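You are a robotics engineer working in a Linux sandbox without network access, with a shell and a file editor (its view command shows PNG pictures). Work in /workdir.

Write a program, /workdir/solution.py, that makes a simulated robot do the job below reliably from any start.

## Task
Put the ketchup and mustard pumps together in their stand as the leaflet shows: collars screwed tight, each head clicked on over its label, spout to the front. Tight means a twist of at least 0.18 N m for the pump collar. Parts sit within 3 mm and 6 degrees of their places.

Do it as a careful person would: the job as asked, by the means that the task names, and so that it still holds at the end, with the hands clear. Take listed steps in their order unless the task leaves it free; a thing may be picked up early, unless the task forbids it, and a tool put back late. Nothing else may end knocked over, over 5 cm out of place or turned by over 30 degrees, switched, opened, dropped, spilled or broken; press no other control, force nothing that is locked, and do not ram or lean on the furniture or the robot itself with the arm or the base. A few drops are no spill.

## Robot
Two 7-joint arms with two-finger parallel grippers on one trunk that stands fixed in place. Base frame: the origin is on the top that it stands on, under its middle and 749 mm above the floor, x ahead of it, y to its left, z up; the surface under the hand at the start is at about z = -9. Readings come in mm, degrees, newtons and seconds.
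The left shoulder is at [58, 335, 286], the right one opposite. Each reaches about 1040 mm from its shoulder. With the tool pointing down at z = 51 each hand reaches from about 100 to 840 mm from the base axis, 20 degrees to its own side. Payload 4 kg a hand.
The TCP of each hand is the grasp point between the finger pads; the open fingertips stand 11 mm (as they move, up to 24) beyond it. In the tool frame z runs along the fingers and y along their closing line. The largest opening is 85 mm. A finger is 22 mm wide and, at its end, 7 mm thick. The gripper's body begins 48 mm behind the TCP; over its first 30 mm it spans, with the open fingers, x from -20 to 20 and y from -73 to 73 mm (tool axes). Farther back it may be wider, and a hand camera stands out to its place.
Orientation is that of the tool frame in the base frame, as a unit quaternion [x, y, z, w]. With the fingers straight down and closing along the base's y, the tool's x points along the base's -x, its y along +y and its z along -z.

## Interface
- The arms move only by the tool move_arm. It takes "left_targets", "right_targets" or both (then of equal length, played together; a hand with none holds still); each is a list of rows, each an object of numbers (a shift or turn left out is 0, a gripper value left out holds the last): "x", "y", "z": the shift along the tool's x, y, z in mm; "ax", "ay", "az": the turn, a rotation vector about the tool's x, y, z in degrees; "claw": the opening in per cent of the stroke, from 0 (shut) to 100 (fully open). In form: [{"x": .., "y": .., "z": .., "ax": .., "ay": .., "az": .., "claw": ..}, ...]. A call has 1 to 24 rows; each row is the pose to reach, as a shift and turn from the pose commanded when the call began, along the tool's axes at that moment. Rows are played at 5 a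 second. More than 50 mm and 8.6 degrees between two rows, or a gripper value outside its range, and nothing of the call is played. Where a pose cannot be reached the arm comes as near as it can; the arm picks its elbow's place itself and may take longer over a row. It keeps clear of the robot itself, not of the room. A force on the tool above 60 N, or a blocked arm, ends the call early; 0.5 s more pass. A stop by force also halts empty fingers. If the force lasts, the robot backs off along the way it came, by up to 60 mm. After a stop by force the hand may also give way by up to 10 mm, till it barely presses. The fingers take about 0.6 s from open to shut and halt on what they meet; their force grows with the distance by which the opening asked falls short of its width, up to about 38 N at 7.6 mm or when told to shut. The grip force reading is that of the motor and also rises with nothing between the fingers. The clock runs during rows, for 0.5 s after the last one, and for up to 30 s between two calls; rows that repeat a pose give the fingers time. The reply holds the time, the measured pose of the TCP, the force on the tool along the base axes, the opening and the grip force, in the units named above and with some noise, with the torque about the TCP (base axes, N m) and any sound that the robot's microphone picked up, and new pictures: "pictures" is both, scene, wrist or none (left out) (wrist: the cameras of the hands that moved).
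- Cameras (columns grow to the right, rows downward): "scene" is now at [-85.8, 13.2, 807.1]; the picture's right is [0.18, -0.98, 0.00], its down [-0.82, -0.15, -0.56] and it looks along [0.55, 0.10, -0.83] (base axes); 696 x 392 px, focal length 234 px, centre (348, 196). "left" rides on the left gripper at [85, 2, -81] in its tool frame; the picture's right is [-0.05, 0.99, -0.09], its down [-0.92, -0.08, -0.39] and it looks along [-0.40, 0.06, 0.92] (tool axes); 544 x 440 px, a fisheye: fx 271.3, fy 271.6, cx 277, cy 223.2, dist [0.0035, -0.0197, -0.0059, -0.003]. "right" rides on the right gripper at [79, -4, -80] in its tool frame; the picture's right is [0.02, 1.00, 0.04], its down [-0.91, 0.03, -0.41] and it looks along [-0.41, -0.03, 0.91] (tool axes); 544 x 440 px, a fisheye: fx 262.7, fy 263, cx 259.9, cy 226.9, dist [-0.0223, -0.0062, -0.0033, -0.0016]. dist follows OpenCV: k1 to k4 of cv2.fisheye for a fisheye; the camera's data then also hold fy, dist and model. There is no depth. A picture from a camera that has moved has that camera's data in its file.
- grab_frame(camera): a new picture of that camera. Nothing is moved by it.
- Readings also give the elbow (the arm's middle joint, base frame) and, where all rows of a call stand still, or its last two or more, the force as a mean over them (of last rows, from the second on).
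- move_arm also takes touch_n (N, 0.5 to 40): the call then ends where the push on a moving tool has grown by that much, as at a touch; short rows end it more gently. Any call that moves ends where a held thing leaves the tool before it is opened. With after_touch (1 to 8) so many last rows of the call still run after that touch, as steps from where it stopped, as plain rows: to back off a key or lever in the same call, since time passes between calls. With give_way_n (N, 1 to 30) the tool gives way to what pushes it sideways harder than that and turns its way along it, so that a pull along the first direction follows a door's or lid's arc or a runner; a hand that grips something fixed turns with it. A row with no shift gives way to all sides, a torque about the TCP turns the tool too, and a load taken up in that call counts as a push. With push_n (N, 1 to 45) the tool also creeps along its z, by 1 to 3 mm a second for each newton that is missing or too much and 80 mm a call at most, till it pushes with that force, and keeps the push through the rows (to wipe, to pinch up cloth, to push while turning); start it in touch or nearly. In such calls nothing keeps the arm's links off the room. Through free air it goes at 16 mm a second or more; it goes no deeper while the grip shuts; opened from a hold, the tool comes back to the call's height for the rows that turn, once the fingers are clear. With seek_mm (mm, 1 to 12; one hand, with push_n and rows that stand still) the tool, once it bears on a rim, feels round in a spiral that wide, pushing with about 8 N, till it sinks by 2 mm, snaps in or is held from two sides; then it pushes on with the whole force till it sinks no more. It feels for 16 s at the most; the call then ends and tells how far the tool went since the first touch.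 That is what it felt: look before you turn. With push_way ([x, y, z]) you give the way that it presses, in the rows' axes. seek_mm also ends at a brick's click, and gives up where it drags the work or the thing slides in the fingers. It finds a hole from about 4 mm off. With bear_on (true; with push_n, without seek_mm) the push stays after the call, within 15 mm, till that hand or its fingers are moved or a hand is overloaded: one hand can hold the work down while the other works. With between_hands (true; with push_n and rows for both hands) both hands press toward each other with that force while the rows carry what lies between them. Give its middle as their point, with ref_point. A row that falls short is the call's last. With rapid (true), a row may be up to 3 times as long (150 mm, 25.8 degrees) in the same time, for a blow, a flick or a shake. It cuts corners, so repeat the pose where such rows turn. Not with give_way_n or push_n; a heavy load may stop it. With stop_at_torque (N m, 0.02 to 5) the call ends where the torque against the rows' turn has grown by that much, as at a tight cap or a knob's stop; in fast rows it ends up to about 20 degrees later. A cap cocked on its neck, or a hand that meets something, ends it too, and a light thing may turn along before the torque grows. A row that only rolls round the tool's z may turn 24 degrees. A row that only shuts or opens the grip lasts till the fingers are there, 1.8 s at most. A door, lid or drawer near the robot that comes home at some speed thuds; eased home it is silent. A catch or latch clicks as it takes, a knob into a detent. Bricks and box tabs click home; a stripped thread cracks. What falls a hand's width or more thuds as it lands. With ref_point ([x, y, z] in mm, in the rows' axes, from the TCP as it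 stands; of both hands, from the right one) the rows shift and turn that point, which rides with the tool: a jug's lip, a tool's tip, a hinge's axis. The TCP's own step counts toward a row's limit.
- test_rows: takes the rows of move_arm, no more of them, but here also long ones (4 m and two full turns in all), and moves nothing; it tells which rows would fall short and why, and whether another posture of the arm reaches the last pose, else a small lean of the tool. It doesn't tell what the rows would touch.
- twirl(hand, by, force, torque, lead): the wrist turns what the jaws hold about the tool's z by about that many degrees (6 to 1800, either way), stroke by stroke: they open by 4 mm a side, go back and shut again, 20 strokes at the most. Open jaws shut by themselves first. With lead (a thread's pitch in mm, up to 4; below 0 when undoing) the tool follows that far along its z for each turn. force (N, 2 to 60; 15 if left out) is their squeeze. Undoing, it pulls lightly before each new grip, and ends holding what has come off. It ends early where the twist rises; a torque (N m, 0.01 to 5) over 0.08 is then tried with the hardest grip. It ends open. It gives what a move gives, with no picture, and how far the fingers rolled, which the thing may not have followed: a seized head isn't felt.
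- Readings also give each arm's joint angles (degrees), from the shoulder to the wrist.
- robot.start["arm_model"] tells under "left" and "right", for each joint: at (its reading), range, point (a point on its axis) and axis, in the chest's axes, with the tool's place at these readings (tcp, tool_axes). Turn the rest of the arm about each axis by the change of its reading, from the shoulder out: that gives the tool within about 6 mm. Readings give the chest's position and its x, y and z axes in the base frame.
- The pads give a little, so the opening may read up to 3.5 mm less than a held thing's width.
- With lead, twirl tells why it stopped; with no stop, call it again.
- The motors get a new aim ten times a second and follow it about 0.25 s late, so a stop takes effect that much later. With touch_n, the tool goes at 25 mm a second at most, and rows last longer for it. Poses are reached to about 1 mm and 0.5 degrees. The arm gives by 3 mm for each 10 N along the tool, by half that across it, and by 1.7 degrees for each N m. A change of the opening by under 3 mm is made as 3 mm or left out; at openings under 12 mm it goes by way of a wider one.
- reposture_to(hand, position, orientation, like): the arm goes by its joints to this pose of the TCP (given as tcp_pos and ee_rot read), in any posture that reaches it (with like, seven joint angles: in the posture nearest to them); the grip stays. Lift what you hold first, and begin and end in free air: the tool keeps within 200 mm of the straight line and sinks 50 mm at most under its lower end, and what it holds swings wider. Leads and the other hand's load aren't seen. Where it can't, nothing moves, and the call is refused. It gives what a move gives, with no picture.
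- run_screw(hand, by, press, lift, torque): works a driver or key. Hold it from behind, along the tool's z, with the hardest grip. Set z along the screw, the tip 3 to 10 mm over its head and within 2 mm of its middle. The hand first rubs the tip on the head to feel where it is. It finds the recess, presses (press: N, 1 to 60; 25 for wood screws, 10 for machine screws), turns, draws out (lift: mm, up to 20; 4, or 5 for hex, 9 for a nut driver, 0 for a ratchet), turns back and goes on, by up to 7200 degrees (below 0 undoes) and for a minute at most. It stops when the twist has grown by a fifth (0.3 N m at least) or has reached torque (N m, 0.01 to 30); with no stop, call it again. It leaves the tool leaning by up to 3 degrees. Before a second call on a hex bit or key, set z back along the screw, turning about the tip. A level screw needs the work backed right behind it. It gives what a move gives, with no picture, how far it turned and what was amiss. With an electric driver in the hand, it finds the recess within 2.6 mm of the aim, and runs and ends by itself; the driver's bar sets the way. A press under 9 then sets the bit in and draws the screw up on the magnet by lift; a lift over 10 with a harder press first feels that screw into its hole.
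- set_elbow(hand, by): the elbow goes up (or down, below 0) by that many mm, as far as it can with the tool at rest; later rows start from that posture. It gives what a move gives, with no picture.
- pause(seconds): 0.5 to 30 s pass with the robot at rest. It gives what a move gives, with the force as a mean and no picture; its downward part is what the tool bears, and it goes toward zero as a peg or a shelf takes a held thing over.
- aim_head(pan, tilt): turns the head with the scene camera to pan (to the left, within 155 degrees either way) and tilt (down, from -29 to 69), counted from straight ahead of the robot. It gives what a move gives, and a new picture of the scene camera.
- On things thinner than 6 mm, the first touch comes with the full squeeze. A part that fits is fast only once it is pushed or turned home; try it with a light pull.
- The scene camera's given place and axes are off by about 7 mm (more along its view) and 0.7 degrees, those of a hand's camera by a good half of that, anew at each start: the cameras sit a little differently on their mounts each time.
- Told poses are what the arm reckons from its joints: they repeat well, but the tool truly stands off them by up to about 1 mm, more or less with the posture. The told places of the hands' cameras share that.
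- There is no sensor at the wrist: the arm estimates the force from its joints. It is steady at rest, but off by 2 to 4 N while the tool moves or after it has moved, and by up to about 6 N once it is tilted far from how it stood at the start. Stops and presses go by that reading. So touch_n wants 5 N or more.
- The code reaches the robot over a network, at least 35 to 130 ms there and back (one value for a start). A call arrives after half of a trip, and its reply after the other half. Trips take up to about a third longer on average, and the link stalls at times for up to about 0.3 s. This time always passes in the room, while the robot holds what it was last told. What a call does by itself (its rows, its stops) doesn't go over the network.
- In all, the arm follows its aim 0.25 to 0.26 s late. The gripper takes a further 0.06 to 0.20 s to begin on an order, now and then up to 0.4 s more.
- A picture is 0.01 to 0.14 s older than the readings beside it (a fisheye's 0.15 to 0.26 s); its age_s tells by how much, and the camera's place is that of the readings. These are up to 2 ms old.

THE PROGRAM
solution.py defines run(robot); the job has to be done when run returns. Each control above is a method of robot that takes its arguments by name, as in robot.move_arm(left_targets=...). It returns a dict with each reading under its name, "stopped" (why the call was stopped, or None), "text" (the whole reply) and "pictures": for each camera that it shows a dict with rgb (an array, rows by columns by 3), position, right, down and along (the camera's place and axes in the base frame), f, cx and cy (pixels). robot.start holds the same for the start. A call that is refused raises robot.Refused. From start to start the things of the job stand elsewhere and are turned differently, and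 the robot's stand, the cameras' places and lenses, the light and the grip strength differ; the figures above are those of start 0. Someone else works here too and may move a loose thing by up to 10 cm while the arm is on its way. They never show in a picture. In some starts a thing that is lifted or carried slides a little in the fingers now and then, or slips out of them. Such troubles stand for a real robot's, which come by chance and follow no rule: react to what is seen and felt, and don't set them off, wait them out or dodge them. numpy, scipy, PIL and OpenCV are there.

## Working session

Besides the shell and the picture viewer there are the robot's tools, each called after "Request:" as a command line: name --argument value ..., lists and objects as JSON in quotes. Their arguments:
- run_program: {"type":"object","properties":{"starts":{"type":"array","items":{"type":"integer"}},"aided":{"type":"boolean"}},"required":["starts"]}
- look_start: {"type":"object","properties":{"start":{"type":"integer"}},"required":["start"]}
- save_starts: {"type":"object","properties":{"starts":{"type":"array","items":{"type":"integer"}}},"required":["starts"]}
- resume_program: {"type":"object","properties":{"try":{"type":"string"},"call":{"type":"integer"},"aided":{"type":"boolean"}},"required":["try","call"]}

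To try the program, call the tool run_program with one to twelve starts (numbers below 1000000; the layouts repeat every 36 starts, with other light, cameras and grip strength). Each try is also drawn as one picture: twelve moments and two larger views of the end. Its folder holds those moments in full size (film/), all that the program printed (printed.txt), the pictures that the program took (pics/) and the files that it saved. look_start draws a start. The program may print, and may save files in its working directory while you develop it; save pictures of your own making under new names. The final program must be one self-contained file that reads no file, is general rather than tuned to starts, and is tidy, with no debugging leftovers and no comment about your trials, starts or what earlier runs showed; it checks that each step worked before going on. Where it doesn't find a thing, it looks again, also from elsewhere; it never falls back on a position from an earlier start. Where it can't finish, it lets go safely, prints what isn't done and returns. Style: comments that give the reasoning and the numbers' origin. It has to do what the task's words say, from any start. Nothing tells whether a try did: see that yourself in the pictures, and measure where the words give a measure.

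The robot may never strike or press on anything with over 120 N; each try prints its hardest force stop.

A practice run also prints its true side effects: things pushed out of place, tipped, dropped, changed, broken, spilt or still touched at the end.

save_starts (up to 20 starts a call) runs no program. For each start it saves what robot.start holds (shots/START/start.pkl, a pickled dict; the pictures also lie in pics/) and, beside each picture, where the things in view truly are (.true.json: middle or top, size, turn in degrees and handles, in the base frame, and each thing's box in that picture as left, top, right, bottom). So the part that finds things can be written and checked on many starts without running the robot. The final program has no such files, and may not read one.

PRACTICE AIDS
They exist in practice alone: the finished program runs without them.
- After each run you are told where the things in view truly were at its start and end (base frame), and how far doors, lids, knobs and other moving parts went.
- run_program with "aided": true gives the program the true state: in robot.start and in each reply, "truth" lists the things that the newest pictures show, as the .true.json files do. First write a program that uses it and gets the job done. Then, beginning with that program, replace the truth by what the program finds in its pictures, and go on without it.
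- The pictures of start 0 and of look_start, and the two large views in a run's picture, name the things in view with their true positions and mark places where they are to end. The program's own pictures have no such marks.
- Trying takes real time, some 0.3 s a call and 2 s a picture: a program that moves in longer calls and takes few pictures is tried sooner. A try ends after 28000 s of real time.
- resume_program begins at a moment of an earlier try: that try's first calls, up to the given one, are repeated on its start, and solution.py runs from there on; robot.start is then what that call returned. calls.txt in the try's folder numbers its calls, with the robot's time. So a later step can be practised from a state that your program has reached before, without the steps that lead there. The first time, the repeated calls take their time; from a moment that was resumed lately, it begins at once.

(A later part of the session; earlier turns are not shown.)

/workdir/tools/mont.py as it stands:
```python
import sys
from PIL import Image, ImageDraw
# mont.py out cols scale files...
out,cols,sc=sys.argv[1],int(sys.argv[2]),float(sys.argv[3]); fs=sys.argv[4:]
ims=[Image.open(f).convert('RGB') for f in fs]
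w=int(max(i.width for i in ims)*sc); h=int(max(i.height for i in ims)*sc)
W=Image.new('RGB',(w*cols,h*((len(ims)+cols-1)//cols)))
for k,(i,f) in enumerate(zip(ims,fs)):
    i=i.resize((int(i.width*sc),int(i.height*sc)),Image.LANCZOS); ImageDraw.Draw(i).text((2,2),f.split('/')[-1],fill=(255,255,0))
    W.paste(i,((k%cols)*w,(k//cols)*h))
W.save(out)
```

```bash
cd /workdir && cat src/70_job.py
```

```text
# ---------------------------------------------------------------- the job

# Where each hand looks from: azimuth (outward) and distance of the wrist from the shoulder, roll, lean. Every
# spot in reach is in several views, and the mixed rolls and leans lay open how the camera sits on the hand.
SURVEY = [(28, 470, 70, 8), (38, 540, 15, 0), (20, 600, 0, -5), (-2, 610, -10, -15), (-20, 610, 25, -12),
          (-38, 610, 0, -10), (-42, 470, -70, 8), (-52, 340, -90, 0), (-42, 290, -15, 0), (-12, 300, 0, 0),
          (5, 440, -85, 0), (-12, 560, 0, 15), (-18, 420, 85, 0)]

# Where to try next, along and across the hand, when a part meets a rim. The camera judges "along" less well.
PROBES = [(0, 0), (0, 0), (-1.6, 0), (1.6, 0), (0, 1.6), (0, -1.6), (-3.2, 0), (3.2, 0), (-4.8, 0), (4.8, 0)]

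TWIST = 0.3             # N m; 0.18 is asked for, and the arm only estimates its torque
THREAD_PITCH = 2        # mm
THREAD_LENGTH = 6       # mm; a collar is tight after about three turns
SETBACKS_IN_A_ROW = 10  # then the step is given up


class Job:
    def __init__(self, robot):
        self.scene = Scene()
        self.troubles = Trouble, robot.Refused, ValueError  # the last is numpy's, on pictures with nothing to go by
        left, right = self.arms = Arm(robot, "left"), Arm(robot, "right")
        self.planners = {left: Planner(self.scene, left, right), right: Planner(self.scene, right, left)}
        self.arm = left         # the arm at work; the other one rests
        self.plan = None        # what it is about
        self.held = None        # the part in its hand as last measured, in the tool's frame
        self.settled = None     # its pose there when it was gripped, or after its last slide
        self.failed = []        # grips that went wrong, as (arm, tool pose)
        self.screwed = collections.Counter()    # how far each collar has been turned
        self.clicked = {}       # whether each head has been heard to snap on
        self.fast = []          # collars that are tight and heads that are pressed home
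        self.straight = []      # bays whose head has been seen to sit true

    @property
    def planner(self):
        return self.planners[self.arm]

    @property
    def in_hand(self):
        return [self.held.at(self.arm.tool @ self.held.pose)] if self.held else []

    # Getting about

    def work_with(self, arm):
        if arm is not self.arm:
            self.arm.rest()
            self.arm = arm
        elif arm.twisted:
            arm.rise()

    def travel(self, goals, opening=None, margins=MARGINS):
        """Takes the hand to the first of some poses to which there is a way, and tells which that was.

        An empty hand gets its opening on the way.
        """
        for margin, goal in itertools.product(margins, goals):
            if legs := self.planner.way(self.arm.tool, goal, opening or self.arm.opening, self.held, margin):
                break
        else:
            raise Trouble(f"there is no clear way for the {self.arm.side} arm")
        for number, leg in enumerate(legs):
            if number == 1 or norm(leg[-1].pos - leg[0].pos) > 3:
                self.arm.follow(leg, 32 if self.held else 42, opening if number == 1 else None)
        return goal

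    # Looking

    def survey(self, shift):
        views = []
        for arm in self.arms:
            self.work_with(arm)
            arm.rise()
            for azimuth, radius, roll, lean in SURVEY:
                wrist = arm.polar(arm.sign * (azimuth + shift), radius, 0, hand_down(arm.sign * roll, lean))
                arm.follow(arm.arc(arm.tool, (wrist @ Pose(arm.hand * UP)).at_height(SAFE_HEIGHT)), opening=STROKE)
                views.append(arm.look())
        return views

    def get_to_know_the_table(self):
        """Finds out how the cameras sit and where all things are. What one survey misses, more are made for."""
        scene, views = self.scene, []
        for arm in self.arms:
            arm.rest()
        for shift, last_resort in ((0, False), (8, False), (-4, True)):
            views += self.survey(shift)
            matches = matched_rays(views)
            errors = calibrate(views, *matches)
            for arm in self.arms:
                own = [view for view in views if view.side == arm.side]
                arm.camera_error, arm.white = errors[arm.side], white_of(own)
                for view in own:
                    arm.corrected(view)
            if scene.stand or scene.find_stand(views):
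                scene.find_leaflet(crossings(views, *matches))
                scene.find_parts(views, last_resort)
                if not any(map(scene.missing, PARTS)):
                    break
        if not scene.stand:
            raise Trouble("the stand with its labels is nowhere to be seen")
        scene.find_trays(views)

    def look_round(self, spot):
        """Four views round a spot, to find out where the things near it are now."""
        arm = min(self.arms, key=lambda arm: norm((spot - arm.shoulder)[:2]) - 150 * (arm is self.arm))
        self.work_with(arm)
        arm.rise()
        out, views = (spot - arm.shoulder)[:2], []
        radius, azimuth = np.clip(norm(out), 400, 620), arm.sign * np.clip(arm.sign * heading(out), -42, 35)
        for farther, aside in ((-100, -90), (-100, 90), (50, 110), (50, -110)):
            pose = arm.polar(azimuth + np.degrees(aside / radius), radius + farther, SAFE_HEIGHT, hand_down(0))
            arm.follow(arm.arc(arm.tool, pose), opening=STROKE)
            views.append(arm.look())
        self.scene.take_stock(views)

    def measure(self, things, views, shift, angle):
        if not self.scene.track(things, views, shift, angle, self.in_hand):
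            raise Trouble(f"the {things[0].kind.name} is not where it should be")

    def check_neighbours(self, part, views):
        """Someone may have moved what stood round the part, maybe into the hand's way."""
        for other in self.scene.loose:
            if other is not part and norm(other.middle - part.middle) < 190:
                note("neighbour", other.kind.name, round(s, 2)) if (s := self.scene.support(other, views)) < .6 else None  # DEBUG
                if self.scene.support(other, views) < GONE:
                    raise Trouble(f"a {other.kind.name} beside the {part.kind.name} has moved")

    def check_hold(self, view):
        """Sees how the part lies in the fingers. It may have slid down, or even swung between the pads;
        each is believed only if it fits clearly better than the simpler account."""
        part = self.held.at(view.tool @ self.settled)
        if abs(self.arm.opening - self.plan.grip.width) > 4.5:
            raise Trouble(f"the {part.kind.name} has slipped")
        pads, turns = Pose(view.tool.outer(15 * UP), about_z(heading(view.tool.rot[:, 1]) - 90)), part.kind.symmetry > 0
        fits = [fit(part, [view], [], (along, 1, down), (0.3, swing, spin * turns), frame=pads)
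                for along, down, swing, spin in ((0.6, 0.6, 0.6, 0.7), (0.6, 5, 0.6, 0.7), (3, 5, 6, 3))]
        account = np.argmax([support - doubt * CLEARLY_BETTER for (_, support), doubt in zip(fits, (0, 1, 2.5))])
        compare(f"held {account} {np.array([f[1] for f in fits]).round(2).tolist()} foot moved {view.tool.inner(fits[account][0].pose.pos) - self.settled.pos}", fits[account][0])  # DEBUG
        self.held = part.at(view.tool.inverse() @ fits[account][0].pose)
        if account:
            self.settled = self.held.pose

    def measure_seat(self, kind, bay, views):
        """Where a part belongs, going by what it sits on. Measured with the camera that also measures the
        part, so that the errors of that camera and its arm drop out."""
        scene, pump = self.scene, self.scene.pumps[bay]
        self.measure([scene.stand, *scene.built], views, (1.2, 1.2, 0), 0.7)
        seat = scene.seat(kind, bay)
        if kind is JAR:
            return seat
        # A pump has a millimetre or two of play in its bay, and each of its parts a little more.
        base = next(part for part in pump if part.kind is STEP_OF[kind].base)
        scene.track(pump, views, (0.6, 0.6, 0), 0.8, self.in_hand, free=False)
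        scene.track([base], views, (0.5, 0.5, 0), 0, self.in_hand, free=False)
        rot = about_z(wrap(base.pose.yaw - seat.yaw, 180) * (kind is LID)) @ seat.rot
        return Pose(base.outer(base.kind.height * UP), rot).at_height(seat.pos[2])

    # Handling one part

    def take(self, part, grip):
        """Comes down on a part, measuring it twice on the way, grips it and lifts it a little."""
        arm, views = self.arm, []

        def over(rise):
            return (part.pose @ grip.tool).shifted(rise * UP)

        self.failed.append((arm, over(0)))
        depth = part.skin[:, 2].max() - over(0).outer(hand_cloud(round(grip.width)))[:, 2].min()
        self.travel([over(max(depth + 100, self.scene.floor + 175 - over(0).pos[2]))], grip.opening)
        for rise in (depth + 16, depth + 6):
            views.append(arm.look())
            self.measure([part], views[-1:], (2, 2, 0), 2)
            self.measure([part], views, (1, 1, 0.5), 1.2)
            self.check_neighbours(part, views[-1:])
            arm.plumb(over(rise))
        # A thin thing that lies flat needs the fingertips closer to the table than the camera can judge.
        thin = part.fallen and depth > np.ptp(part.skin[:, 2]) - 4
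        if arm.is_held_up(over(-3 * thin), 1.5 if thin else 4):
            if arm.tool.pos[2] > over(2.5 + 2 * thin).pos[2]:
                raise Trouble(f"the fingers met something on their way to the {part.kind.name}")
            arm.plumb(arm.tool.shifted(UP))
        if thin:
            part.pose = part.pose.shifted((arm.tool.pos - over(0).pos) * UP)
        # The fingers centre the part between them; along and across the pads it stays where it stood.
        stray = arm.tool.inner(over(0).pos) * (1, 0, 1)
        arm.set_opening(0)
        if not max(grip.width - 4.5, 0.5) < arm.opening < grip.width + 4.5:
            arm.set_opening(grip.opening)
            raise Trouble(f"the fingers missed the {part.kind.name}")
        if self.plan.bay:   # a part that is only shifted may have to be put back, and then needs another grip
            self.failed.pop()
        self.scene.loose.remove(part)
        self.settled = grip.tool.inverse().shifted(stray)
        self.held = part.at(self.settled)
        arm.plumb(arm.tool.shifted(FIRST_LIFT * UP), 12)    # gently out of a socket or off a peg

    def set_in(self, part, bay):
        """Lowers the held part into its seat, and tries beside it if it meets a rim. Gives the seat."""
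        arm, kind, step = self.arm, part.kind, STEP_OF[part.kind]
        yaws = {over: yaw for _, yaw, over in self.planner.settings(part, self.plan.grip, bay)}
        turned = Pose(rot=about_z(yaws[self.travel(yaws)]))

        def aim(probe):
            view = arm.look()
            self.check_hold(view)
            return (self.measure_seat(kind, bay, [view]) @ turned).shifted(about_z(arm.tool.yaw) @ (*probe, 0))

        def over(rise):
            return seat.shifted(rise * UP) @ self.held.pose.inverse()

        seat, entry = aim((0, 0)), part.scale * (step.entry - step.home)
        arm.plumb(over(entry + 12))
        for probe in PROBES:
            seat = aim(probe)
            let_go = self.planner.let_go_height(part, self.held.pose.inverse(), self.plan.grip)
            arm.plumb(over(entry + 5))
            # Short rows where it may meet something: a stop comes a good row late, at 3 N for each mm.
            for rise, row in ((entry - 5, 1.5), (step.slack + 3, 5), (-5, 1.5)):
                rise = max(rise, let_go) if let_go else rise
                bears = over(rise + 1).pos[2] < arm.tool.pos[2] and arm.is_held_up(over(rise), row)
                if bears:
                    break
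            # A head is a tight fit and may stick early; lifted then, it would take the whole pump along.
            short = (arm.press([16]) if kind in HEADS else arm.tool.pos[2]) - over(let_go).pos[2]
            note("set in", kind.name, probe, "short %.1f let_go %.1f" % (short, let_go), bears)  # DEBUG
            if kind is PLUNGER and not bears and not arm.feel(over(-15), 1.5):
                self.scene.pumps[bay].pop()
                raise Trouble("the plunger finds no spring in the barrel")
            if short < step.slack:
                return seat
            arm.plumb(arm.tool.at_height(over(entry + 12).pos[2]))
            # What stood on a rim when it was gripped wedges the pads apart: by 1.2 mm at some 3 degrees.
            if probe != PROBES[0] and arm.opening > self.plan.grip.width + 1.2:
                raise Trouble(f"the {kind.name} sits askew in the fingers")
        raise Trouble(f"the {kind.name} stops {short:.0f} mm over its seat")

    def handiest(self, options):
        """Of some ways to put a part down, those from which it can be built in, or else best be turned further."""
        def effort(option):
            return option[0].pose.tilt / 5 + min((plan.cost for plan in self.shifts(option[:1])), default=np.inf)

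        ready = itertools.islice((option for option in options if self.plans(option[:1])), 3)
        return list(ready) or sorted(options[:20], key=effort)

    def put_aside(self):
        """Puts the held part down, if need be where it was taken from. Tells where."""
        _, _, as_taken, grip, _ = self.plan
        options = [*self.planner.put_downs(self.held, grip), (as_taken, as_taken.pose @ grip.tool)]
        overs = {tool.shifted(130 * UP): (part, tool) for part, tool in self.handiest(options) + options}
        for _ in range(3):
            part, tool = overs[self.travel(overs, margins=(*MARGINS, 0))]   # it may have stood that close to something
            note("PUT ASIDE", part.kind.name, part.middle, "tilt", round(part.pose.tilt), "lean", round(180 - tool.tilt))  # DEBUG
            if not self.arm.is_held_up(tool.shifted(12 * UP), 5):
                self.arm.feel(tool.shifted(-8 * UP), 1.5)
                break
            overs = {over: option for over, option in overs.items() if norm(option[1].pos - tool.pos) > 80}
        self.arm.set_opening(grip.opening)
        return part.middle

    def let_go(self, grip):
        """Opens the hand and lifts it off. Gives two views of what it held."""
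        arm, views = self.arm, []
        arm.set_opening(grip.opening)
        self.held, start = None, arm.tool
        for rise in (50, 110):
            arm.plumb(start.shifted(rise * UP))
            views.append(arm.look())
        return views

    def build_in(self, plan):
        _, arm, part, grip, bay = self.plan = plan
        note("PLAN", part.kind.name, arm.side, bay and bay.name, "cost %.1f lean %.0f/%.0f width %.0f open %.0f" % (plan.cost, 180 - (part.pose @ grip.tool).tilt, 180 - grip.tool.tilt, grip.width, grip.opening))  # DEBUG
        self.work_with(arm)
        self.take(part, grip)
        if not bay:
            raise Trouble(f"the {part.kind.name} lay so that it has to be put down and gripped anew")
        arm.heard = ""
        part.pose = seat = self.set_in(part, bay)
        if part.kind in HEADS and "snap" not in arm.heard:
            arm.press([22, 27, 32, 37, 42])     # as hard as the pads hold: short of its catch, the spout may tip it off
        views = self.let_go(grip)
        if part.kind is not SPRING:     # which drops out of sight; the plunger will feel it
            self.measure([part], views, (1.2, 1.2, 2), 2)
            note("SEATED", part.kind.name, part.pose.pos - seat.pos, "angle %.1f" % part.pose.angle_to(seat))  # DEBUG
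        if part.kind in HEADS:
            self.clicked[part.kind] = "snap" in arm.heard
        elif part.pose.pos[2] < seat.pos[2] + SEATED:
            part.pose = part.pose.at_height(seat.pos[2])
        else:
            self.scene.loose.append(part)
            raise Trouble(f"the {part.kind.name} hangs over its seat")
        self.scene.pumps[bay].append(part)

    # Making fast

    def come_over(self, part, grip, yaws):
        """Brings the hand that reaches it best over a part in the stand. Gives the pose for the grip.

        yaws: how the grip may be turned round the part.
        """
        def cost(choice):
            arm, tool = choice
            room = self.planners[arm].room(tool.shifted(7 * UP), grip.opening, but=[part])
            return self.planners[arm].strain(tool) + squeeze_cost(room) - (arm is self.arm)

        tools = [Pose(part.pose.pos, about_z(part.pose.yaw + yaw)) @ grip.tool for yaw in yaws]
        arm, tool = min(itertools.product(self.arms, tools), key=cost)
        self.work_with(arm)
        self.travel([tool.shifted(70 * UP)], grip.opening)
        before = part.pose
        self.measure([part], [arm.look()], (1, 1, 0), 1)
        return Pose(tool.pos + part.pose.pos - before.pos, about_z(part.pose.yaw - before.yaw) @ tool.rot)

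    def screw_tight(self, collar):
        grip = grip_at_top(collar, (0, 0), collar.scale * STEP_OF[COLLAR].width, 0, 0, 5)
        tool = self.come_over(collar, grip, range(0, 360, 15))
        self.arm.plumb(tool.shifted(22 * UP))
        self.arm.feel(tool, 4)
        stopped, full_turns = None, 360 * THREAD_LENGTH / THREAD_PITCH
        for _ in range(3):
            if not stopped:
                reply = self.arm.twirl(by=720, force=20, torque=TWIST, lead=THREAD_PITCH)
                self.screwed[collar] += reply.get("fingers rolled", 0)
                stopped = reply["stopped"]
        note("rolled", self.screwed[collar], stopped)  # DEBUG
        tight = "torque asked" in (stopped or "")
        if tight and self.screwed[collar] < full_turns / 2:     # cocked on the thread: back off, to begin anew
            self.arm.twirl(by=-max(self.screwed.pop(collar), 90), force=40, lead=-THREAD_PITCH)
            tight, stopped = False, "it binds too early"
        views = self.let_go(grip)
        if not tight:
            raise Trouble(f"the collar isn't tight: {stopped or 'it keeps turning'}")
        collar.pose = collar.pose.shifted(-THREAD_LENGTH * collar.scale * UP)
        self.fast.append(collar)
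        # The last chance to see the plunger's tip well: a held head will hide it.
        pump = next(pump for pump in self.scene.pumps.values() if collar in pump)
        self.measure(pump, views, (1, 1, 0), 1)
        for part in pump[-2:]:
            self.scene.track([part], views, (0.7, 0.7, 0), 0, [], free=False)

    def press_home(self, head):
        """Presses on a head's top with the flat fingertips. That levels it, and unlike the pads they can't slide."""
        grip = Grip(head, Pose(head.scale * head.kind.height * UP, hand_down(0)), 12, 0)
        tool = self.come_over(head, grip, (0, 30, -30, 180, 150, -150))
        arm, home = self.arm, self.scene.seat(head.kind, head.kind).pos[2]
        arm.heard = ""
        arm.plumb(tool.shifted(15 * UP))
        arm.feel(tool.shifted(-10 * UP), 1.5)
        short = arm.press([20, 28] if self.clicked.get(head.kind) else [20, 28, 36, 45, 45]) - grip.tool.pos[2] - home
        self.clicked[head.kind] = self.clicked.get(head.kind) or "snap" in arm.heard
        note("press_home", "%.1f" % short, self.clicked[head.kind], arm.heard)  # DEBUG
        views = self.let_go(grip)
        # The catch takes with a jump of 5 mm, so a head that is low enough is on even if it went unheard.
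        if short > (SEATED if self.clicked[head.kind] else 2):
            raise Trouble(f"the {head.kind.name} stays {short:.0f} mm short of clicking on")
        head.pose = Pose(head.pose.pos, about_z(head.pose.yaw)).at_height(home)
        self.fast.append(head)
        self.measure([head], views, (1.2, 1.2, 0.5), 1.5)

    def set_straight(self, bay):
        """Brings a head over the middle of its bay, spout to the front.

        It turns freely with its plunger, and the pressing drags a pump to the end of its play, some 2 mm off.
        """
        scene, head = self.scene, self.scene.pumps[bay][-1]
        grip = grip_at_top(head, (0, 0), head.scale * STEP_OF[head.kind].width, 0, 0, 7)
        marks = np.array([(0, 0, 0), (38, 0, 0)])   # its axis and the middle of its length
        for share in (0.5, 0.6, 0.75, 1):   # of the 3 mm and 6 degrees allowed; the camera judges to about 0.5 mm
            tool = self.come_over(head, grip, (0, 180))
            self.measure([scene.stand], [self.arm.look()], (1.2, 1.2, 0), 0.7)
            seat = scene.seat(head.kind, bay).at_height(head.pose.pos[2])
            off = norm(seat.outer(marks) - head.pose.outer(marks)).max()
            note("CENTRED" if off < 3 * share else "ASKEW", seat.inner(head.pose.outer(marks))[:, :2].round(1).tolist())  # DEBUG
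            if off < 3 * share and head.pose.angle_to(seat) < 6 * share:
                self.straight.append(bay)
                return
            self.arm.plumb(tool.shifted(25 * UP))
            if not self.arm.is_held_up(tool, 4):
                self.arm.set_opening(0)
                self.arm.feel(seat @ head.pose.inverse() @ tool, 0.7)   # by touch, so as not to drag the stand along
                self.arm.set_opening(grip.opening)
                head.pose = Pose(head.pose.pos, about_z(self.arm.tool.yaw - tool.yaw) @ head.pose.rot)
            self.arm.plumb(self.arm.tool.shifted(70 * UP))
        raise Trouble(f"the {head.kind.name} stays {off:.0f} mm off its place")

    # The whole

    def plans(self, parts):
        """The best plan for each of some parts and each bay that needs it next."""
        plans = []
        for part, (bay, kind) in itertools.product(parts, self.scene.next_kinds().items()):
            best = None
            for arm in sorted(self.arms, key=lambda arm: norm(arm.shoulder - part.middle)) if part.kind is kind else []:
                best = self.planners[arm].best_plan(part, bay, self.failed, best.cost - 0.3 if best else 40) or best
            plans += [best] if best else []
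        return plans

    def shifts(self, parts):
        """For parts that can't be built in as they lie: each arm's best plan to pick them up."""
        return [plan for part in parts for planner in self.planners.values()
                if (plan := planner.best_shift(part, self.failed, 60))]

    def choose(self):
        """The next move. With two bays open, the parts are shared out so that both moves are easy."""
        scene, kinds = self.scene, self.scene.next_kinds().values()
        on_stand = [part for part in scene.loose if scene.stand.is_under(part.middle)]    # in the way, so first
        parts = on_stand or [part for part in scene.loose if part.kind in kinds]
        plans = self.plans(parts) or self.shifts(parts)

        def cost_in_all(plan):
            rest = [other.cost for other in plans if other.part is not plan.part and other.bay is not plan.bay]
            return 1.1 * plan.cost + min(rest, default=50) + 0.4 * (plan.arm is not self.arm)

        if not plans:
            raise Trouble(f"no {' or '.join({kind.name for kind in kinds})} is in sight and in reach")
        return min(plans, key=cost_in_all)

    def to_do(self):
        """What is left, in the leaflet's order: for each thing its wording and how it is done."""
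        scene = self.scene
        if not scene.stand:
            return [("finding the stand, and all after it", self.get_to_know_the_table)]
        left = []
        for number, step in enumerate(STEPS):
            for bay, pump in sorted(scene.pumps.items(), key=lambda item: -len(item[1])):
                name = f"{bay.name.split()[0]} pump's {step.kinds[0].name.split()[-1]}"
                part = pump[number] if number < len(pump) else None
                if not part:
                    left.append((f"building in the {name}", lambda: self.build_in(self.choose())))
                elif part.kind is COLLAR and part not in self.fast:
                    left.append((f"screwing down the {name}", functools.partial(self.screw_tight, part)))
                elif part.kind in HEADS and part not in self.fast:
                    left.append((f"clicking on the {name}", functools.partial(self.press_home, part)))
        return left + [(f"setting the {bay.name} straight", functools.partial(self.set_straight, bay))
                       for bay in scene.pumps if bay not in self.straight]

    def free_the_hand(self):
        """Gives the places where the part that was held may be now."""
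        spots = [part.middle for part in self.in_hand]
        if self.held:
            self.arm.set_opening(0)
            if self.arm.opening > 0.5:
                spots.append(self.put_aside())
            elif self.held.kind is SPRING:  # lost right over a barrel, it is in there, or the plunger will tell
                for bay in self.scene.next_kinds():
                    if norm((spots[0] - (seat := self.scene.seat(SPRING, bay)).pos)[:2]) < 6:
                        self.scene.pumps[bay].append(self.held.at(seat))
            self.held = None
        return spots

    def recover(self, setbacks):
        """After a setback: finds out where things are now, near the hand at first, then all over the table."""
        for spot in self.free_the_hand()[::-1] or [self.arm.tool.pos]:
            self.look_round(spot)
        if any(map(self.scene.missing, PARTS)) or setbacks % 3 == 0:
            self.scene.take_stock(self.survey(3 * (setbacks % 4)), last_resort=setbacks % 3 == 0)

    def leave_off(self):
        """Ends with empty hands at rest. A part that can't be put aside is lowered till it stands on something."""
        try:
            self.free_the_hand()
        except self.troubles:
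            if self.arm.opening > 0.5:
                self.arm.is_held_up(self.arm.tool.at_height(self.scene.floor), 2)
                self.arm.set_opening(self.plan.grip.opening)
        self.arm.rest()

    def do(self):
        setbacks = 0
        while self.to_do() and setbacks < SETBACKS_IN_A_ROW:
            try:
                if setbacks and self.scene.stand:
                    self.recover(setbacks)
                self.to_do()[0][1]()
                setbacks = 0
            except self.troubles as trouble:
                print(f"Setback: {trouble}.")
                note("SETBACK", trouble)  # DEBUG
                setbacks += 1
        try:
            self.leave_off()
        except self.troubles as trouble:
            print(f"The {self.arm.side} hand can't be put to rest: {trouble}.")
        left = [wording for wording, _ in self.to_do()]
        print(f"Not done: {'; '.join(left)}." if left else "Both pumps are put together.")


def run(robot):
    Job(robot).do()
```

```bash
cd /workdir && cat src/50_arm.py
```

```text
# ---------------------------------------------------------------- arms

SPAN = (256, 729)   # shoulder to wrist: the elbow's stops allow 243 to 735
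JOINT_LIMITS = np.array([170, 120, 170, 145, 165, 112, 165])    # the told ranges, less a reserve
SAFE_HEIGHT = 315   # TCP height at which an empty hand clears all on the table; the leaflet is tallest, 270
REST_AZIMUTH = 42   # outward, where a resting arm leaves the table to the other one


class Arm:
    """One arm with its hand and camera: its latest readings and its ways of moving."""

    def __init__(self, robot, side):
        self.robot, self.side = robot, side
        self.sign = 1 if side == "left" else -1
        model = robot.start["arm_model"][side]
        joints = np.array(model["point"])
        self.shoulder = joints[1] + robot.start["chest position"]
        self.upper, self.fore = norm(joints[3] - joints[1]), norm(joints[5] - joints[3])
        self.hand = norm(model["tcp"] - joints[5])
        self.resting_pose = self.polar(self.sign * REST_AZIMUTH, 420, 330, hand_down(0))
        self.camera_error, self.white = Pose(), None
        self.heard = ""     # the sounds during this arm's moves, until someone clears them
        self._read(robot.start)

    def _read(self, reply):
        side = self.side
        self.tool = Pose(reply[side + "_tcp_pos"], Rotation.from_quat(reply[side + "_ee_rot"]).as_matrix())
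        self.opening = reply[side + "_width"]
        self.joints = np.array(reply[side + "_joint angles"])
        self.heard += str(reply.get("heard") or "")
        return reply

    # Reckoning

    def wrist(self, pose):
        """The wrist's middle, seen from the shoulder."""
        return pose.pos - self.hand * pose.rot[:, 2] - self.shoulder

    def posture(self, pose):
        """The joint angles for a pose within the span, with the elbow straight above the line to the wrist."""
        wrist, a, b = self.wrist(pose), self.upper, self.fore
        span = np.clip(norm(wrist), a - b + 1, a + b - 1)
        elbow = 180 - np.degrees(np.arccos((a * a + b * b - span * span) / (2 * a * b)))
        lift = np.degrees(np.arccos(unit(wrist)[2]) - np.arccos((a * a + span * span - b * b) / (2 * a * span)))
        rest = (about_z(heading(wrist)) @ about_y(lift + elbow)).T @ pose.rot
        twist, roll = heading(rest[:, 2]), heading([rest[2, 0], -rest[2, 1]])
        bend = np.degrees(np.arccos(np.clip(rest[2, 2], -1, 1)))
        return np.array([-self.sign * heading(wrist), lift, 0, elbow, self.sign * twist, bend, self.sign * roll])

    def links(self, pose):
        """Points along the middle of the arm, from behind the hand to near the shoulder."""
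        wrist = self.wrist(pose)
        elbow = about_z(heading(wrist)) @ about_y(self.posture(pose)[1]) @ UP * self.upper
        return self.shoulder + spread_along([wrist + 130 * pose.rot[:, 2], wrist, elbow, elbow / 3], 30)[0]

    def reaches(self, path):
        """Whether all poses of a path are in reach, with no joint at its stop or flipping over between two."""
        if not all(SPAN[0] <= norm(self.wrist(pose)) <= SPAN[1] for pose in path):
            return False
        postures = np.array([self.posture(pose) for pose in path])
        return (abs(postures) < JOINT_LIMITS).all() and (abs(np.diff(postures, axis=0)) < 60).all()

    def eased(self, pose):
        """The pose, tipped about the TCP just enough (30 degrees at most) to bring it into reach. For free air."""
        for _ in range(30):
            wrist = self.wrist(pose)
            excess = norm(wrist) - np.clip(norm(wrist), *SPAN) or max(self.posture(pose)[5] + 1 - JOINT_LIMITS[5], 0)
            if not excess:
                break
            pose = Pose(pose.pos, turn(np.sign(excess) * unit(np.cross(wrist, UP))) @ pose.rot)
        return pose

    def polar(self, azimuth, radius, z, rot):
        """A pose counted round the shoulder; rot is for an azimuth of 0."""
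        return Pose(self.shoulder * [1, 1, 0], about_z(azimuth)) @ Pose([radius, 0, z], rot)

    def arc(self, start, end):
        """A path that swings round the shoulder: it neither folds the arm up nor winds the wrist past its stop."""
        ends = []
        for pose in (start, end):
            out = (pose.pos - self.shoulder)[:2]
            ends.append([heading(out), norm(out), pose.pos[2], wrap(pose.yaw - heading(out)),
                         *turn_vector(hand_down(pose.yaw).T @ pose.rot)])
        count = 2 + int(max(norm(end.pos - start.pos) / 35, abs(ends[1][3] - ends[0][3]) / 15))
        return [self.eased(self.polar(azimuth, radius, z, hand_down(roll) @ turn(tip)))
                for azimuth, radius, z, roll, *tip in np.linspace(*ends, count)]

    # Moving

    def _rows(self, poses, opening=None):
        """The rows count from the measured pose, not the commanded one, which takes out any sag."""
        rows = []
        for pose in poses:
            step = self.tool.inverse() @ pose
            row = dict(zip(("x", "y", "z", "ax", "ay", "az"), np.r_[step.pos, turn_vector(step.rot)].round(3).tolist()))
            rows.append(row if opening is None else {**row, "claw": float(np.clip(100 * opening / STROKE, 0, 100))})
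        return {self.side + "_targets": rows}

    def play(self, poses, opening=None, **options):
        return self._read(self.robot.move_arm(**self._rows(poses, opening), **options))

    def follow(self, path, step=42, opening=None):
        """Go along a path through free air, at most step mm a row, starting and stopping softly."""
        path = [self.tool, *path]
        # The way is counted in rows. One may turn by 8.6 degrees, and a call has 24, two of them for the soft ends.
        run = np.cumsum([0] + [max(norm(b.pos - a.pos) / step, a.angle_to(b) / 7.8, 1e-6)
                               for a, b in zip(path, path[1:])])
        calls = int(np.ceil(run[-1] / 22))
        count = int(np.ceil(run[-1] / calls)) + 2
        speed = np.minimum(np.minimum(np.arange(1, count + 1), np.arange(count, 0, -1)), 3)
        for call in range(calls):
            shares = (call + np.cumsum(speed) / speed.sum()) / calls
            marks = np.interp(shares * run[-1], run, np.arange(len(path))) - 1e-9
            poses = [path[int(mark)].toward(path[int(mark) + 1], mark % 1) for mark in marks]
            if "fall short" in self.robot.test_rows(**self._rows(poses))["text"]:
                raise Trouble(f"the {self.side} arm can't go that way")
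            reply = self.play(poses, opening)
            if reply["stopped"] or norm(self.tool.pos - poses[-1].pos) > 15:
                raise Trouble(f"the {self.side} arm did not get through: {reply['stopped'] or 'it fell short'}")

    def plumb(self, goal, step=30):
        """Go up or down to a pose, on the upright line through it."""
        heights = np.linspace(self.tool.pos[2], goal.pos[2], 2 + int(abs(goal.pos[2] - self.tool.pos[2]) / 20))
        self.follow([self.eased(goal.at_height(z)) for z in heights], step)

    def feel(self, goal, step, force=8):
        """Go straight to a pose, step mm a row, unless something is touched first. Tells whether it was."""
        start = self.tool
        count = int(max(norm(goal.pos - start.pos) / step, start.angle_to(goal) / 4)) + 1
        for shares in np.array_split(np.arange(1, count + 1) / count, (count + 23) // 24):
            if self.play([start.toward(goal, share) for share in shares], touch_n=force)["stopped"]:
                return True
        return False

    def is_held_up(self, goal, step):
        """As feel; but the force reading wanders by some newtons, so a touch counts only when it comes twice."""
        return self.feel(goal, step) and self.feel(goal, 1.5)

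    def press(self, forces):
        """From touch, presses down, harder each time, till something snaps or slides. Gives the height reached.

        Under load the arm gives outward, by 3 mm at 45 N, so each push aims anew at where it began.
        """
        start, drifts = self.tool, []

        def push(force, aside=(0, 0, 0)):
            drifts.append(self.tool.pos - start.pos)
            self.play([start.shifted(aside).at_height(self.tool.pos[2])] * 8,
                      push_n=force, push_way=(-UP @ self.tool.rot).tolist())

        for force in forces:
            push(force)
            if "snap" in self.heard:
                push(force)     # the snap may have come in the last moment
                break
            if start.pos[2] - self.tool.pos[2] > 8:     # a catch takes within 6 mm
                break
        lowest = self.tool.pos[2]
        # A push stays after its call and would throw the next rows off. As it eases, the arm springs back inward.
        push(4, sum(drifts) + self.tool.pos - start.pos)
        return lowest

    def twirl(self, **options):
        return self._read(self.robot.twirl(hand=self.side, **options))

    def set_opening(self, opening):
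        self.play([self.tool] * 2, opening)

    @property
    def twisted(self):
        """Rows near the arm's own foot turn its first and third joint against each other, and the elbow sinks aside."""
        return abs(self.joints[2]) > 45

    def rise(self):
        """Up to where an empty hand clears everything. From an awkward posture the arm goes on by its joints."""
        awkward = self.twisted or self.tool.lean > 35
        height = SAFE_HEIGHT + 50 * awkward     # on such a way the hand may sink by 50 mm
        if self.tool.pos[2] < height - 5:
            self.plumb(self.tool.at_height(height), 40)
        if awkward:
            out = (self.tool.pos - self.shoulder)[:2]
            goal = self.eased(self.polar(heading(out), min(norm(out), 600), self.tool.pos[2], hand_down(0)))
            try:
                self._read(self.robot.reposture_to(hand=self.side, position=goal.pos.tolist(),
                                                   orientation=Rotation.from_matrix(goal.rot).as_quat().tolist(),
                                                   like=self.posture(goal).tolist()))
            except self.robot.Refused:
                self.follow(self.arc(self.tool, goal))

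    def rest(self):
        if norm(self.tool.pos - self.resting_pose.pos) > 20 or self.tool.angle_to(self.resting_pose) > 20:
            self.rise()
            self.follow(self.arc(self.tool, self.resting_pose))

    def look(self):
        """A picture at rest: the row that stands still outlasts the picture's age."""
        picture = self.play([self.tool], pictures="wrist")["pictures"][self.side]
        return self.corrected(View(self.side, picture, self.tool, self.opening))

    def corrected(self, view):
        view.camera, view.white = view.told @ self.camera_error, self.white
        return view
```

```bash
cd /workdir && ls runs/042_start3015/pics | grep -E '^(1[3-8][0-9])_' | grep png | tr '\n' ' '; P=runs/042_start3015/pics; python3 tools/mont.py /tmp/m.png 3 1 $P/140_left.png $P/143_left.png $P/156_left.png $P/159_left.png $P/169_left.png $P/172_left.png
```

```text
134_right.png 138_right.png 149_right.png 152_right.png 162_left.png 165_left.png 179_left.png 183_left.png Traceback (most recent call last):
  File "/workdir/tools/mont.py", line 5, in <module>
    ims=[Image.open(f).convert('RGB') for f in fs]
         ~~~~~~~~~~^^^
    fp = builtins.open(filename, "rb")
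FileNotFoundError: [Errno 2] No such file or directory: 'runs/042_start3015/pics/140_left.png'
```

View /tmp/m.png

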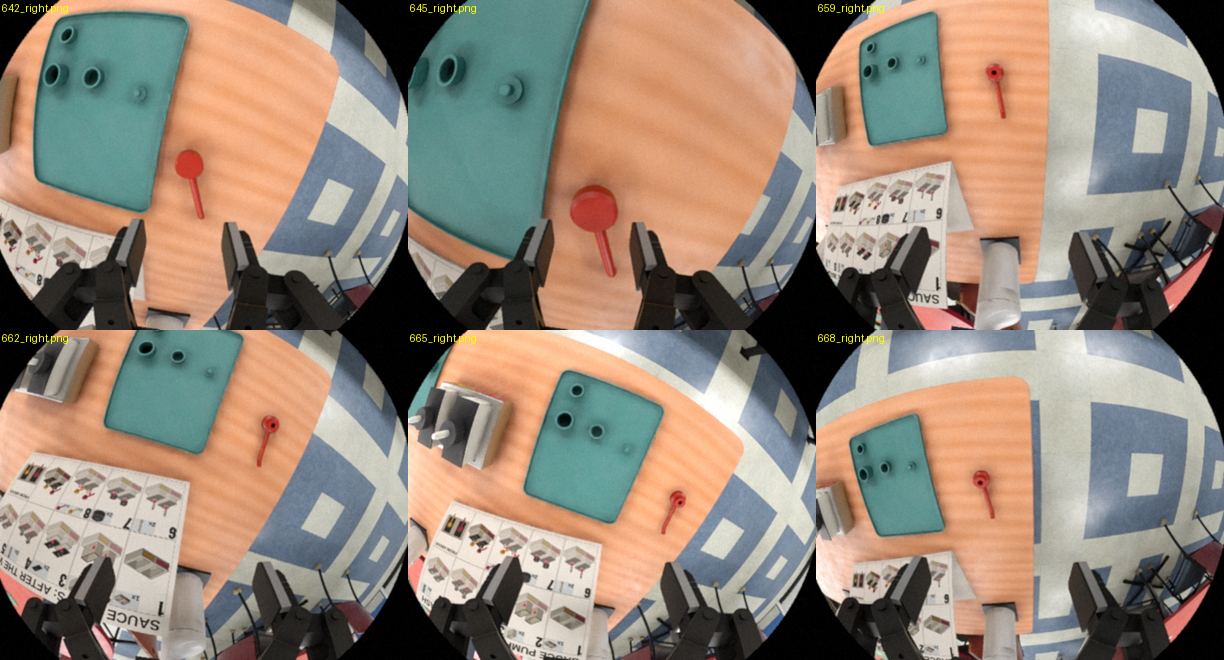

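```bash
cd /workdir && cat src/60_plan.py
```

```text
# ---------------------------------------------------------------- planning grips and ways

# The robot's arms as things in the way, with some room round them.
ARM_FOOT = Kind("arm's foot", [tube(104, -20, 345)])
RESTING_ARM = Kind("resting arm", [Prism(Outline(460, 116, 55, at=(175, 0)), 280, 900),
                                   Prism(Outline(220, 180, 80, at=(430, 0)), 300, 900)])

FIRST_LIFT = 32     # mm; out of the deepest socket
OVERLOOK = 60       # mm over a goal from which the camera sees it past the fingers and what they hold
MOST_LEAN = 60      # of the hand; beyond that, the wrist comes too near the table
CLEAR_OF_FEET = 240     # the x from which a hand can turn with a jar in it: the feet end at 110
LEANS = sorted(range(-56, 57, 8), key=abs)

# Margins round a way, in mm: the one wished for, the least to plan on, and the least to go by
# if things turn out to be closer once they are measured from near.
MARGINS = 25, 15, 8

Plan = collections.namedtuple("Plan", "cost arm part grip bay")


class Grip:
    """A way to hold a part: the tool's pose in its frame, its width between the pads, the opening to come with."""

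    def __init__(self, part, tips, width, gap):
        """tips: the tool's axes and the place midway between the fingertips, in the part's frame."""
        self.width, self.opening = width, width + 2 * gap
        # At a fallen part, the fingertips have to stay off what it lies on.
        corners = (part.pose @ tips).outer([(x, side * (self.opening / 2 + 7), 0)
                                            for x in (-11, 11) for side in (-1, 1)])
        self.lift = max(part.skin[:, 2].min() + 1.5 - corners[:, 2].min(), 0) if part.fallen else 0
        self.tool = tips.shifted(self.lift * UP @ part.pose.rot) @ Pose(-finger_reach(width) * UP)


def grip_at_top(part, spot, width, yaw, lean, gap):
    # A leaning pad reaches deepest with a corner, 11 mm off its middle. Its middle line crosses the part's
    # axis a little behind the tip, so that it still bears on a good length.
    depth, angle = part.scale * STEP_OF[part.kind].depth + 6 * part.fallen, np.radians(abs(lean))
    behind = min(depth / 2, 8)
    below_top = depth - behind * np.cos(angle) - 11 * np.sin(angle)
    crossing = part.scale * np.array([*spot, part.kind.height]) - below_top * UP
    return Grip(part, Pose(crossing, hand_down(yaw, lean)) @ Pose(behind * UP), width, gap)


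def grips(part, lean):
    """The ways to hold a part for building it in, at a given lean to its axis, each with a cost for being awkward.

    A fallen part needs no others: a hand that leans by 45 degrees to take it leans as much when the part is upright.
    """
    width = part.scale * STEP_OF[part.kind].width
    if part.kind is JAR:    # across its width, else by a wall
        holds = [((x, 0), width, yaw, abs(x) / 20) for x in (0, -22, 22) for yaw in (0, 180)]
        holds += [((0, y), 3, yaw, 4) for y in (-27, 27) for yaw in (0, 180)]
        holds += [((x, 0), 3, yaw, 5) for x in (-57.5, 57.5) for yaw in (90, 270)]
    elif part.kind in HEADS:    # the spout has to pass between the fingers, best toward the camera
        holds = [((0, 0), width, yaw + off, abs(off) / 30 + yaw / 360)
                 for yaw in (0, 180) for off in range(-39, 40, 13)]
    else:
        holds = [((0, 0), width, yaw, 0) for yaw in range(0, 360, 15)]
    return [(cost + (gap < 7) + abs(lean) / 16, grip_at_top(part, spot, width, yaw, lean, gap))
            for spot, width, yaw, cost in holds for gap in (7, 4.5)]


def shifting_grips(part):
    """More ways to hold a head or a fallen rod, good enough to move and turn it.

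    Near the table the hand can swing only so far between taking and putting down. So a head is
    righted in stages: by its hub from its top onto its rim, by its flat faces onto its hub's
    edge, and from there upright by its spout.
    """
    holds = []  # where the pads' middle line crosses the part, its width there, and the tool's axes
    if part.kind in HEADS and part.pose.tilt > 135:     # a leaning pad's corner goes 13 deeper; the hub is 12 long
        holds = [((0, 0, z), 23.5, about_x(180) @ hand_down(yaw, lean))
                 for z in (-2.5, -4) for yaw in range(0, 360, 18) for lean in LEANS]
    elif part.kind in HEADS:
        places = [((0, 0, 13.75), 27.5, roll) for roll in (90, 270)]
        places += [((x, 0, 19), 10, roll) for x in (34, 55) for roll in range(0, 360, 9)]
        holds = [(spot, width, about_x(roll) @ hand_down(yaw, lean))
                 for spot, width, roll in places for yaw in (0, 180) for lean in (0, -20, 20)]
    elif part.fallen and not part.kind.symmetry:
        holds = [((0, 0, z), 2 * prism.outline.radius, hand_down(yaw, lean + more))
                 for z in part.kind.height * np.linspace(0.07, 0.93, 7)
                 for prism in part.kind.prisms if prism.bottom < z < prism.top
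                 for yaw, lean in ((0, 90), (180, -90)) for more in range(-40, 41, 20)]
    choices = []
    for (spot, width, rot), gap in itertools.product(holds, (7, 3)):
        grip = Grip(part, Pose(part.scale * np.array(spot), rot) @ Pose(7 * UP), part.scale * width, gap)
        # The tips should go 7 past the middle. A round thing that they barely pass is squeezed out like a pip.
        choices.append(((gap < 7) + grip.lift ** 2 / 2 + norm(part.outer(spot) - part.middle) / 20, grip))
    return choices


@functools.lru_cache(None)
def hand_cloud(opening):
    """The hand's surface, thinned to one point in each 5 mm cell; the outermost, which lie lowest, are kept."""
    points = np.vstack(hand_pieces(opening))
    points = points[np.argsort(-abs(points[:, :2]).sum(1) - points[:, 2])]
    return points[np.unique(np.rint(points / 5), axis=0, return_index=True)[1]]


def height_of_hand(pose, opening):
    """How low the hand comes behind its pads; they alone may touch the table."""
    cloud = hand_cloud(round(opening))
    return pose.outer(cloud[cloud[:, 2] < -15])[:, 2].min()


def least_tilt(part, grip):
    """How near to upright a part can be put down with a grip, the hand 10 mm clear of the table."""
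    for rest in RESTS[part.kind]:
        tool = rest @ grip.tool
        if tool.lean < MOST_LEAN - 5 and height_of_hand(tool, grip.opening) > 10:
            return rest.tilt
    return part.pose.tilt


def clearance(points, obstacles, enough):
    """The least distance between points and obstacles, as far as it is under enough."""
    low, high = points.min(0), points.max(0)
    for thing in obstacles:
        middle, extent = thing.middle, thing.extent + max(enough, 0)
        if norm(np.clip(middle, low, high) - middle) < extent:
            near = points[((points - middle) ** 2).sum(1) < extent ** 2]
            enough = thing.distance(near).min(initial=enough)
    return enough


def squeeze_cost(room):
    """Nothing for 9 mm of room or more; under 1.5 mm, which is how well things are measured, it won't do."""
    return max(9 - room, 0) ** 2 / 7 if room > 1.5 else np.inf


class Planner:
    """Chooses grips and ways for one arm."""

    def __init__(self, scene, arm, other):
        self.scene, self.arm = scene, arm
        foot = Pose(other.shoulder, about_z(other.sign * REST_AZIMUTH)).at_height(0)
        self.robot_parts = [MAST, Thing(ARM_FOOT, foot, 1), Thing(RESTING_ARM, foot, 1)]
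        self.own_foot = Thing(ARM_FOOT, Pose(arm.shoulder).at_height(0), 1)

    def room(self, pose, opening, held=None, but=(), enough=9):
        """How far the hand, what it holds (given in the tool's frame) and the arm's links stay off everything."""
        obstacles, cloud = self.scene.things(*but) + self.robot_parts, hand_cloud(round(opening))
        over_table = height_of_hand(pose, opening) - self.scene.floor - TRAY_FLOOR
        if held:
            cloud = np.vstack([cloud, held.skin])
        # The links are 46 mm in radius, and the elbow may stray from where it is reckoned.
        return min(over_table, clearance(pose.outer(cloud), obstacles + [self.own_foot], enough),
                   clearance(self.arm.links(pose), obstacles, enough + 56) - 56)

    def strain(self, pose):
        """The cost of working at a pose: a wrist rolled far, a wrist or elbow so straight that small moves
        spin it, or a hand that crosses the table's middle by over 250 mm and crowds the resting arm."""
        if not self.arm.reaches([pose, pose.shifted(20 * UP)]):
            return np.inf
        twist, bend, roll = abs(self.arm.posture(pose)[4:])
        stretch, across = norm(self.arm.wrist(pose)), -self.arm.sign * pose.pos[1]
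        return (roll / 150 + (max(roll, twist, 125) - 125) / 8 + max(20 - bend, 0) / 5 + max(stretch - 715, 0) / 7
                + max(across - 250, 0) / 20)

    def way(self, start, end, opening, held=None, margin=MARGINS[1]):
        """Up, across and down: three paths, the middle one above any loose part and clear of all by the margin.

        There are two detours: forward out from between the robot's feet, where there is no room to turn;
        and with the hand straightened, since one that leans far may not get round with its wrist.
        """
        hang = 25 if not held else max(25, end.pos[2] - end.outer(held.skin)[:, 2].min())
        heights = np.arange(max(start.pos[2], end.pos[2], self.scene.floor + 145 + hang), 480, 30)
        forwards = {False, min(start.pos[0], end.pos[0]) < CLEAR_OF_FEET}
        for straighten, forward, z in itertools.product((False, True), sorted(forwards), heights):
            corners = [start.at_height(z), end.at_height(z)]
            if straighten or forward:
                corners[1:1] = [Pose(corner.pos + (forward * max(CLEAR_OF_FEET - corner.pos[0], 0), 0, 0),
                                     hand_down(corner.yaw) if straighten else corner.rot) for corner in corners]
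            across = [pose for a, b in zip(corners, corners[1:]) for pose in self.arm.arc(a, b)]
            down = self.arm.arc(corners[-1], end)
            if self.arm.reaches(across + down) and all(self.room(pose, opening, held, enough=margin + 1) > margin
                                                       for pose in across):
                return self.arm.arc(start, corners[0]), across, down
        return None

    @staticmethod
    def let_go_height(part, tool, grip):
        """How far above its seat the fingers have to let go of a part. tool: their pose in the part's frame."""
        step = STEP_OF[part.kind]
        lowest = tool.outer(hand_cloud(round(grip.width)))[:, 2].min()
        return max(part.scale * (step.ledge - step.home) + 2 - lowest, 0)

    def settings(self, part, grip, bay):
        """The ways to set a gripped part in, the best first: cost, its turn in the seat, the tool's pose over it."""
        step, found = STEP_OF[part.kind], []
        entry, let_go = part.scale * (step.entry - step.home), self.let_go_height(part, grip.tool, grip)
        for yaw in range(0, 360, part.kind.symmetry or 30):
            tool = self.scene.seat(part.kind, bay) @ Pose(rot=about_z(yaw)) @ grip.tool
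            cost = max(self.strain(tool.shifted(rise * UP)) for rise in (let_go, entry))
            if cost < np.inf:
                cost += squeeze_cost(self.room(tool.shifted((let_go + 7) * UP), grip.opening))
                found.append((cost, yaw, tool.shifted((entry + OVERLOOK) * UP)))
        return sorted((setting for setting in found if setting[0] < np.inf), key=lambda setting: setting[0])

    def pickups(self, part, choices, failed, limit, but=()):
        """Those of some grips, with their costs, that can be taken where the part is. failed: tool poses to shun."""
        for cost, grip in choices:
            tool = part.pose @ grip.tool
            slope = np.degrees(np.arcsin(abs(tool.rot[2, 1]) - 1e-9))    # of the closing line
            if tool.lean < MOST_LEAN:
                failures = sum(arm is self.arm and norm(tool.pos - pose.pos) < 25 and tool.angle_to(pose) < 25
                               for arm, pose in failed)
                cost += tool.lean / 16 + slope / 3 + self.strain(tool) + 6 * failures
                if cost < limit() and part.distance(tool.outer(hand_cloud(round(grip.opening)))).min() > 1:
                    cost += squeeze_cost(self.room(tool, grip.opening, but=(part, *but)))
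                    if cost < limit() and self.way(self.arm.resting_pose, tool.shifted(130 * UP), grip.opening):
                        yield cost, grip

    def best_plan(self, part, bay, failed, limit):
        """The cheapest plan to bring a part to a bay, if one costs less than limit."""
        best = None
        for lean in LEANS:
            choices = grips(part, lean) if abs(lean) / 8 < limit and not (part.fallen and part.kind in HEADS) else []
            choices.sort(key=lambda choice: choice[0] + self.strain(part.pose @ choice[1].tool))
            for cost, grip in self.pickups(part, choices, failed, lambda: limit):
                held, raised = part.at(grip.tool.inverse()), (part.pose @ grip.tool).shifted(FIRST_LIFT * UP)
                for more, _, over in self.settings(part, grip, bay)[:3]:
                    if cost + more < limit and self.way(raised, over, grip.width, held):
                        limit = cost + more
                        best = Plan(limit, self.arm, part, grip, bay)
        return best

    def best_shift(self, part, failed, limit):
        """The cheapest way just to pick a part up, as a plan without a bay. Best is a grip that can right it."""
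        best, choices = None, shifting_grips(part) or [choice for lean in LEANS for choice in grips(part, lean)]
        if part.kind in HEADS:
            choices = [(cost + least_tilt(part, grip) / 5, grip) for cost, grip in choices]
        for limit, grip in self.pickups(part, choices, failed, lambda: limit):
            best = Plan(limit, self.arm, part, grip, None)
        return best

    def put_downs(self, held, grip):
        """Where a held part can be put down, upright first: the part as it would rest there, and the tool's pose."""
        places = self.scene.free_places()
        for rest in RESTS[held.kind]:
            found = []
            for place, yaw in itertools.product(places, range(0, 360, 30)):
                part = self.scene.resting(held.kind, rest, Pose(place, about_z(yaw)))
                part.pose = part.pose.shifted((place - part.skin.mean(0)) * (1, 1, 0))
                tool = part.pose @ held.pose.inverse()
                if tool.lean < MOST_LEAN and (cost := self.strain(tool)) < np.inf:
                    room = self.room(tool, grip.opening, held, enough=20)
                    found.append((cost + squeeze_cost(room) + (20 - room) / 10, part, tool))
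            yield from (entry[1:] for entry in sorted(found, key=lambda entry: entry[0])[:30] if entry[0] < np.inf)
```

```bash
cd /workdir && ls runs/042_start3015/pics | grep png | sort -n | head -60 | tr '\n' ' '; echo; cat runs/042_start3015/pics/162_left.json | head -30
```

```text
000_left.png 000_right.png 000_scene.png 017_left.png 020_left.png 024_left.png 027_left.png 031_left.png 034_left.png 038_left.png 041_left.png 045_left.png 048_left.png 052_left.png 055_left.png 059_left.png 065_right.png 068_right.png 072_right.png 075_right.png 079_right.png 083_right.png 086_right.png 090_right.png 093_right.png 097_right.png 100_right.png 104_right.png 107_right.png 117_right.png 120_right.png 134_right.png 138_right.png 149_right.png 152_right.png 162_left.png 165_left.png 179_left.png 183_left.png 194_left.png 197_left.png 203_left.png 206_left.png 209_left.png 213_left.png 217_left.png 220_left.png 223_left.png 226_left.png 230_left.png 233_left.png 236_left.png 239_left.png 243_left.png 246_left.png 249_left.png 252_left.png 256_left.png 261_right.png 264_right.png 
{"position": [577.3, 452.0, 290.5], "right": [0.0525, -0.9981, -0.0337], "down": [-0.8954, -0.0619, 0.441], "along": [-0.4422, 0.0069, -0.8969], "f": 284.1, "cx": 271.4, "cy": 229.2, "fy": 284.4, "dist": [-0.0195, -0.0115, -0.0047, -0.0029], "model": "fisheye", "age_s": 0.209}
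```

```bash
cd /workdir && P=runs/042_start3015/pics; python3 tools/mont.py /tmp/m.png 3 0.85 $P/162_left.png $P/165_left.png $P/179_left.png $P/183_left.png $P/194_left.png $P/197_left.png $P/203_left.png $P/206_left.png $P/209_left.png
```

```text
(no output)
```

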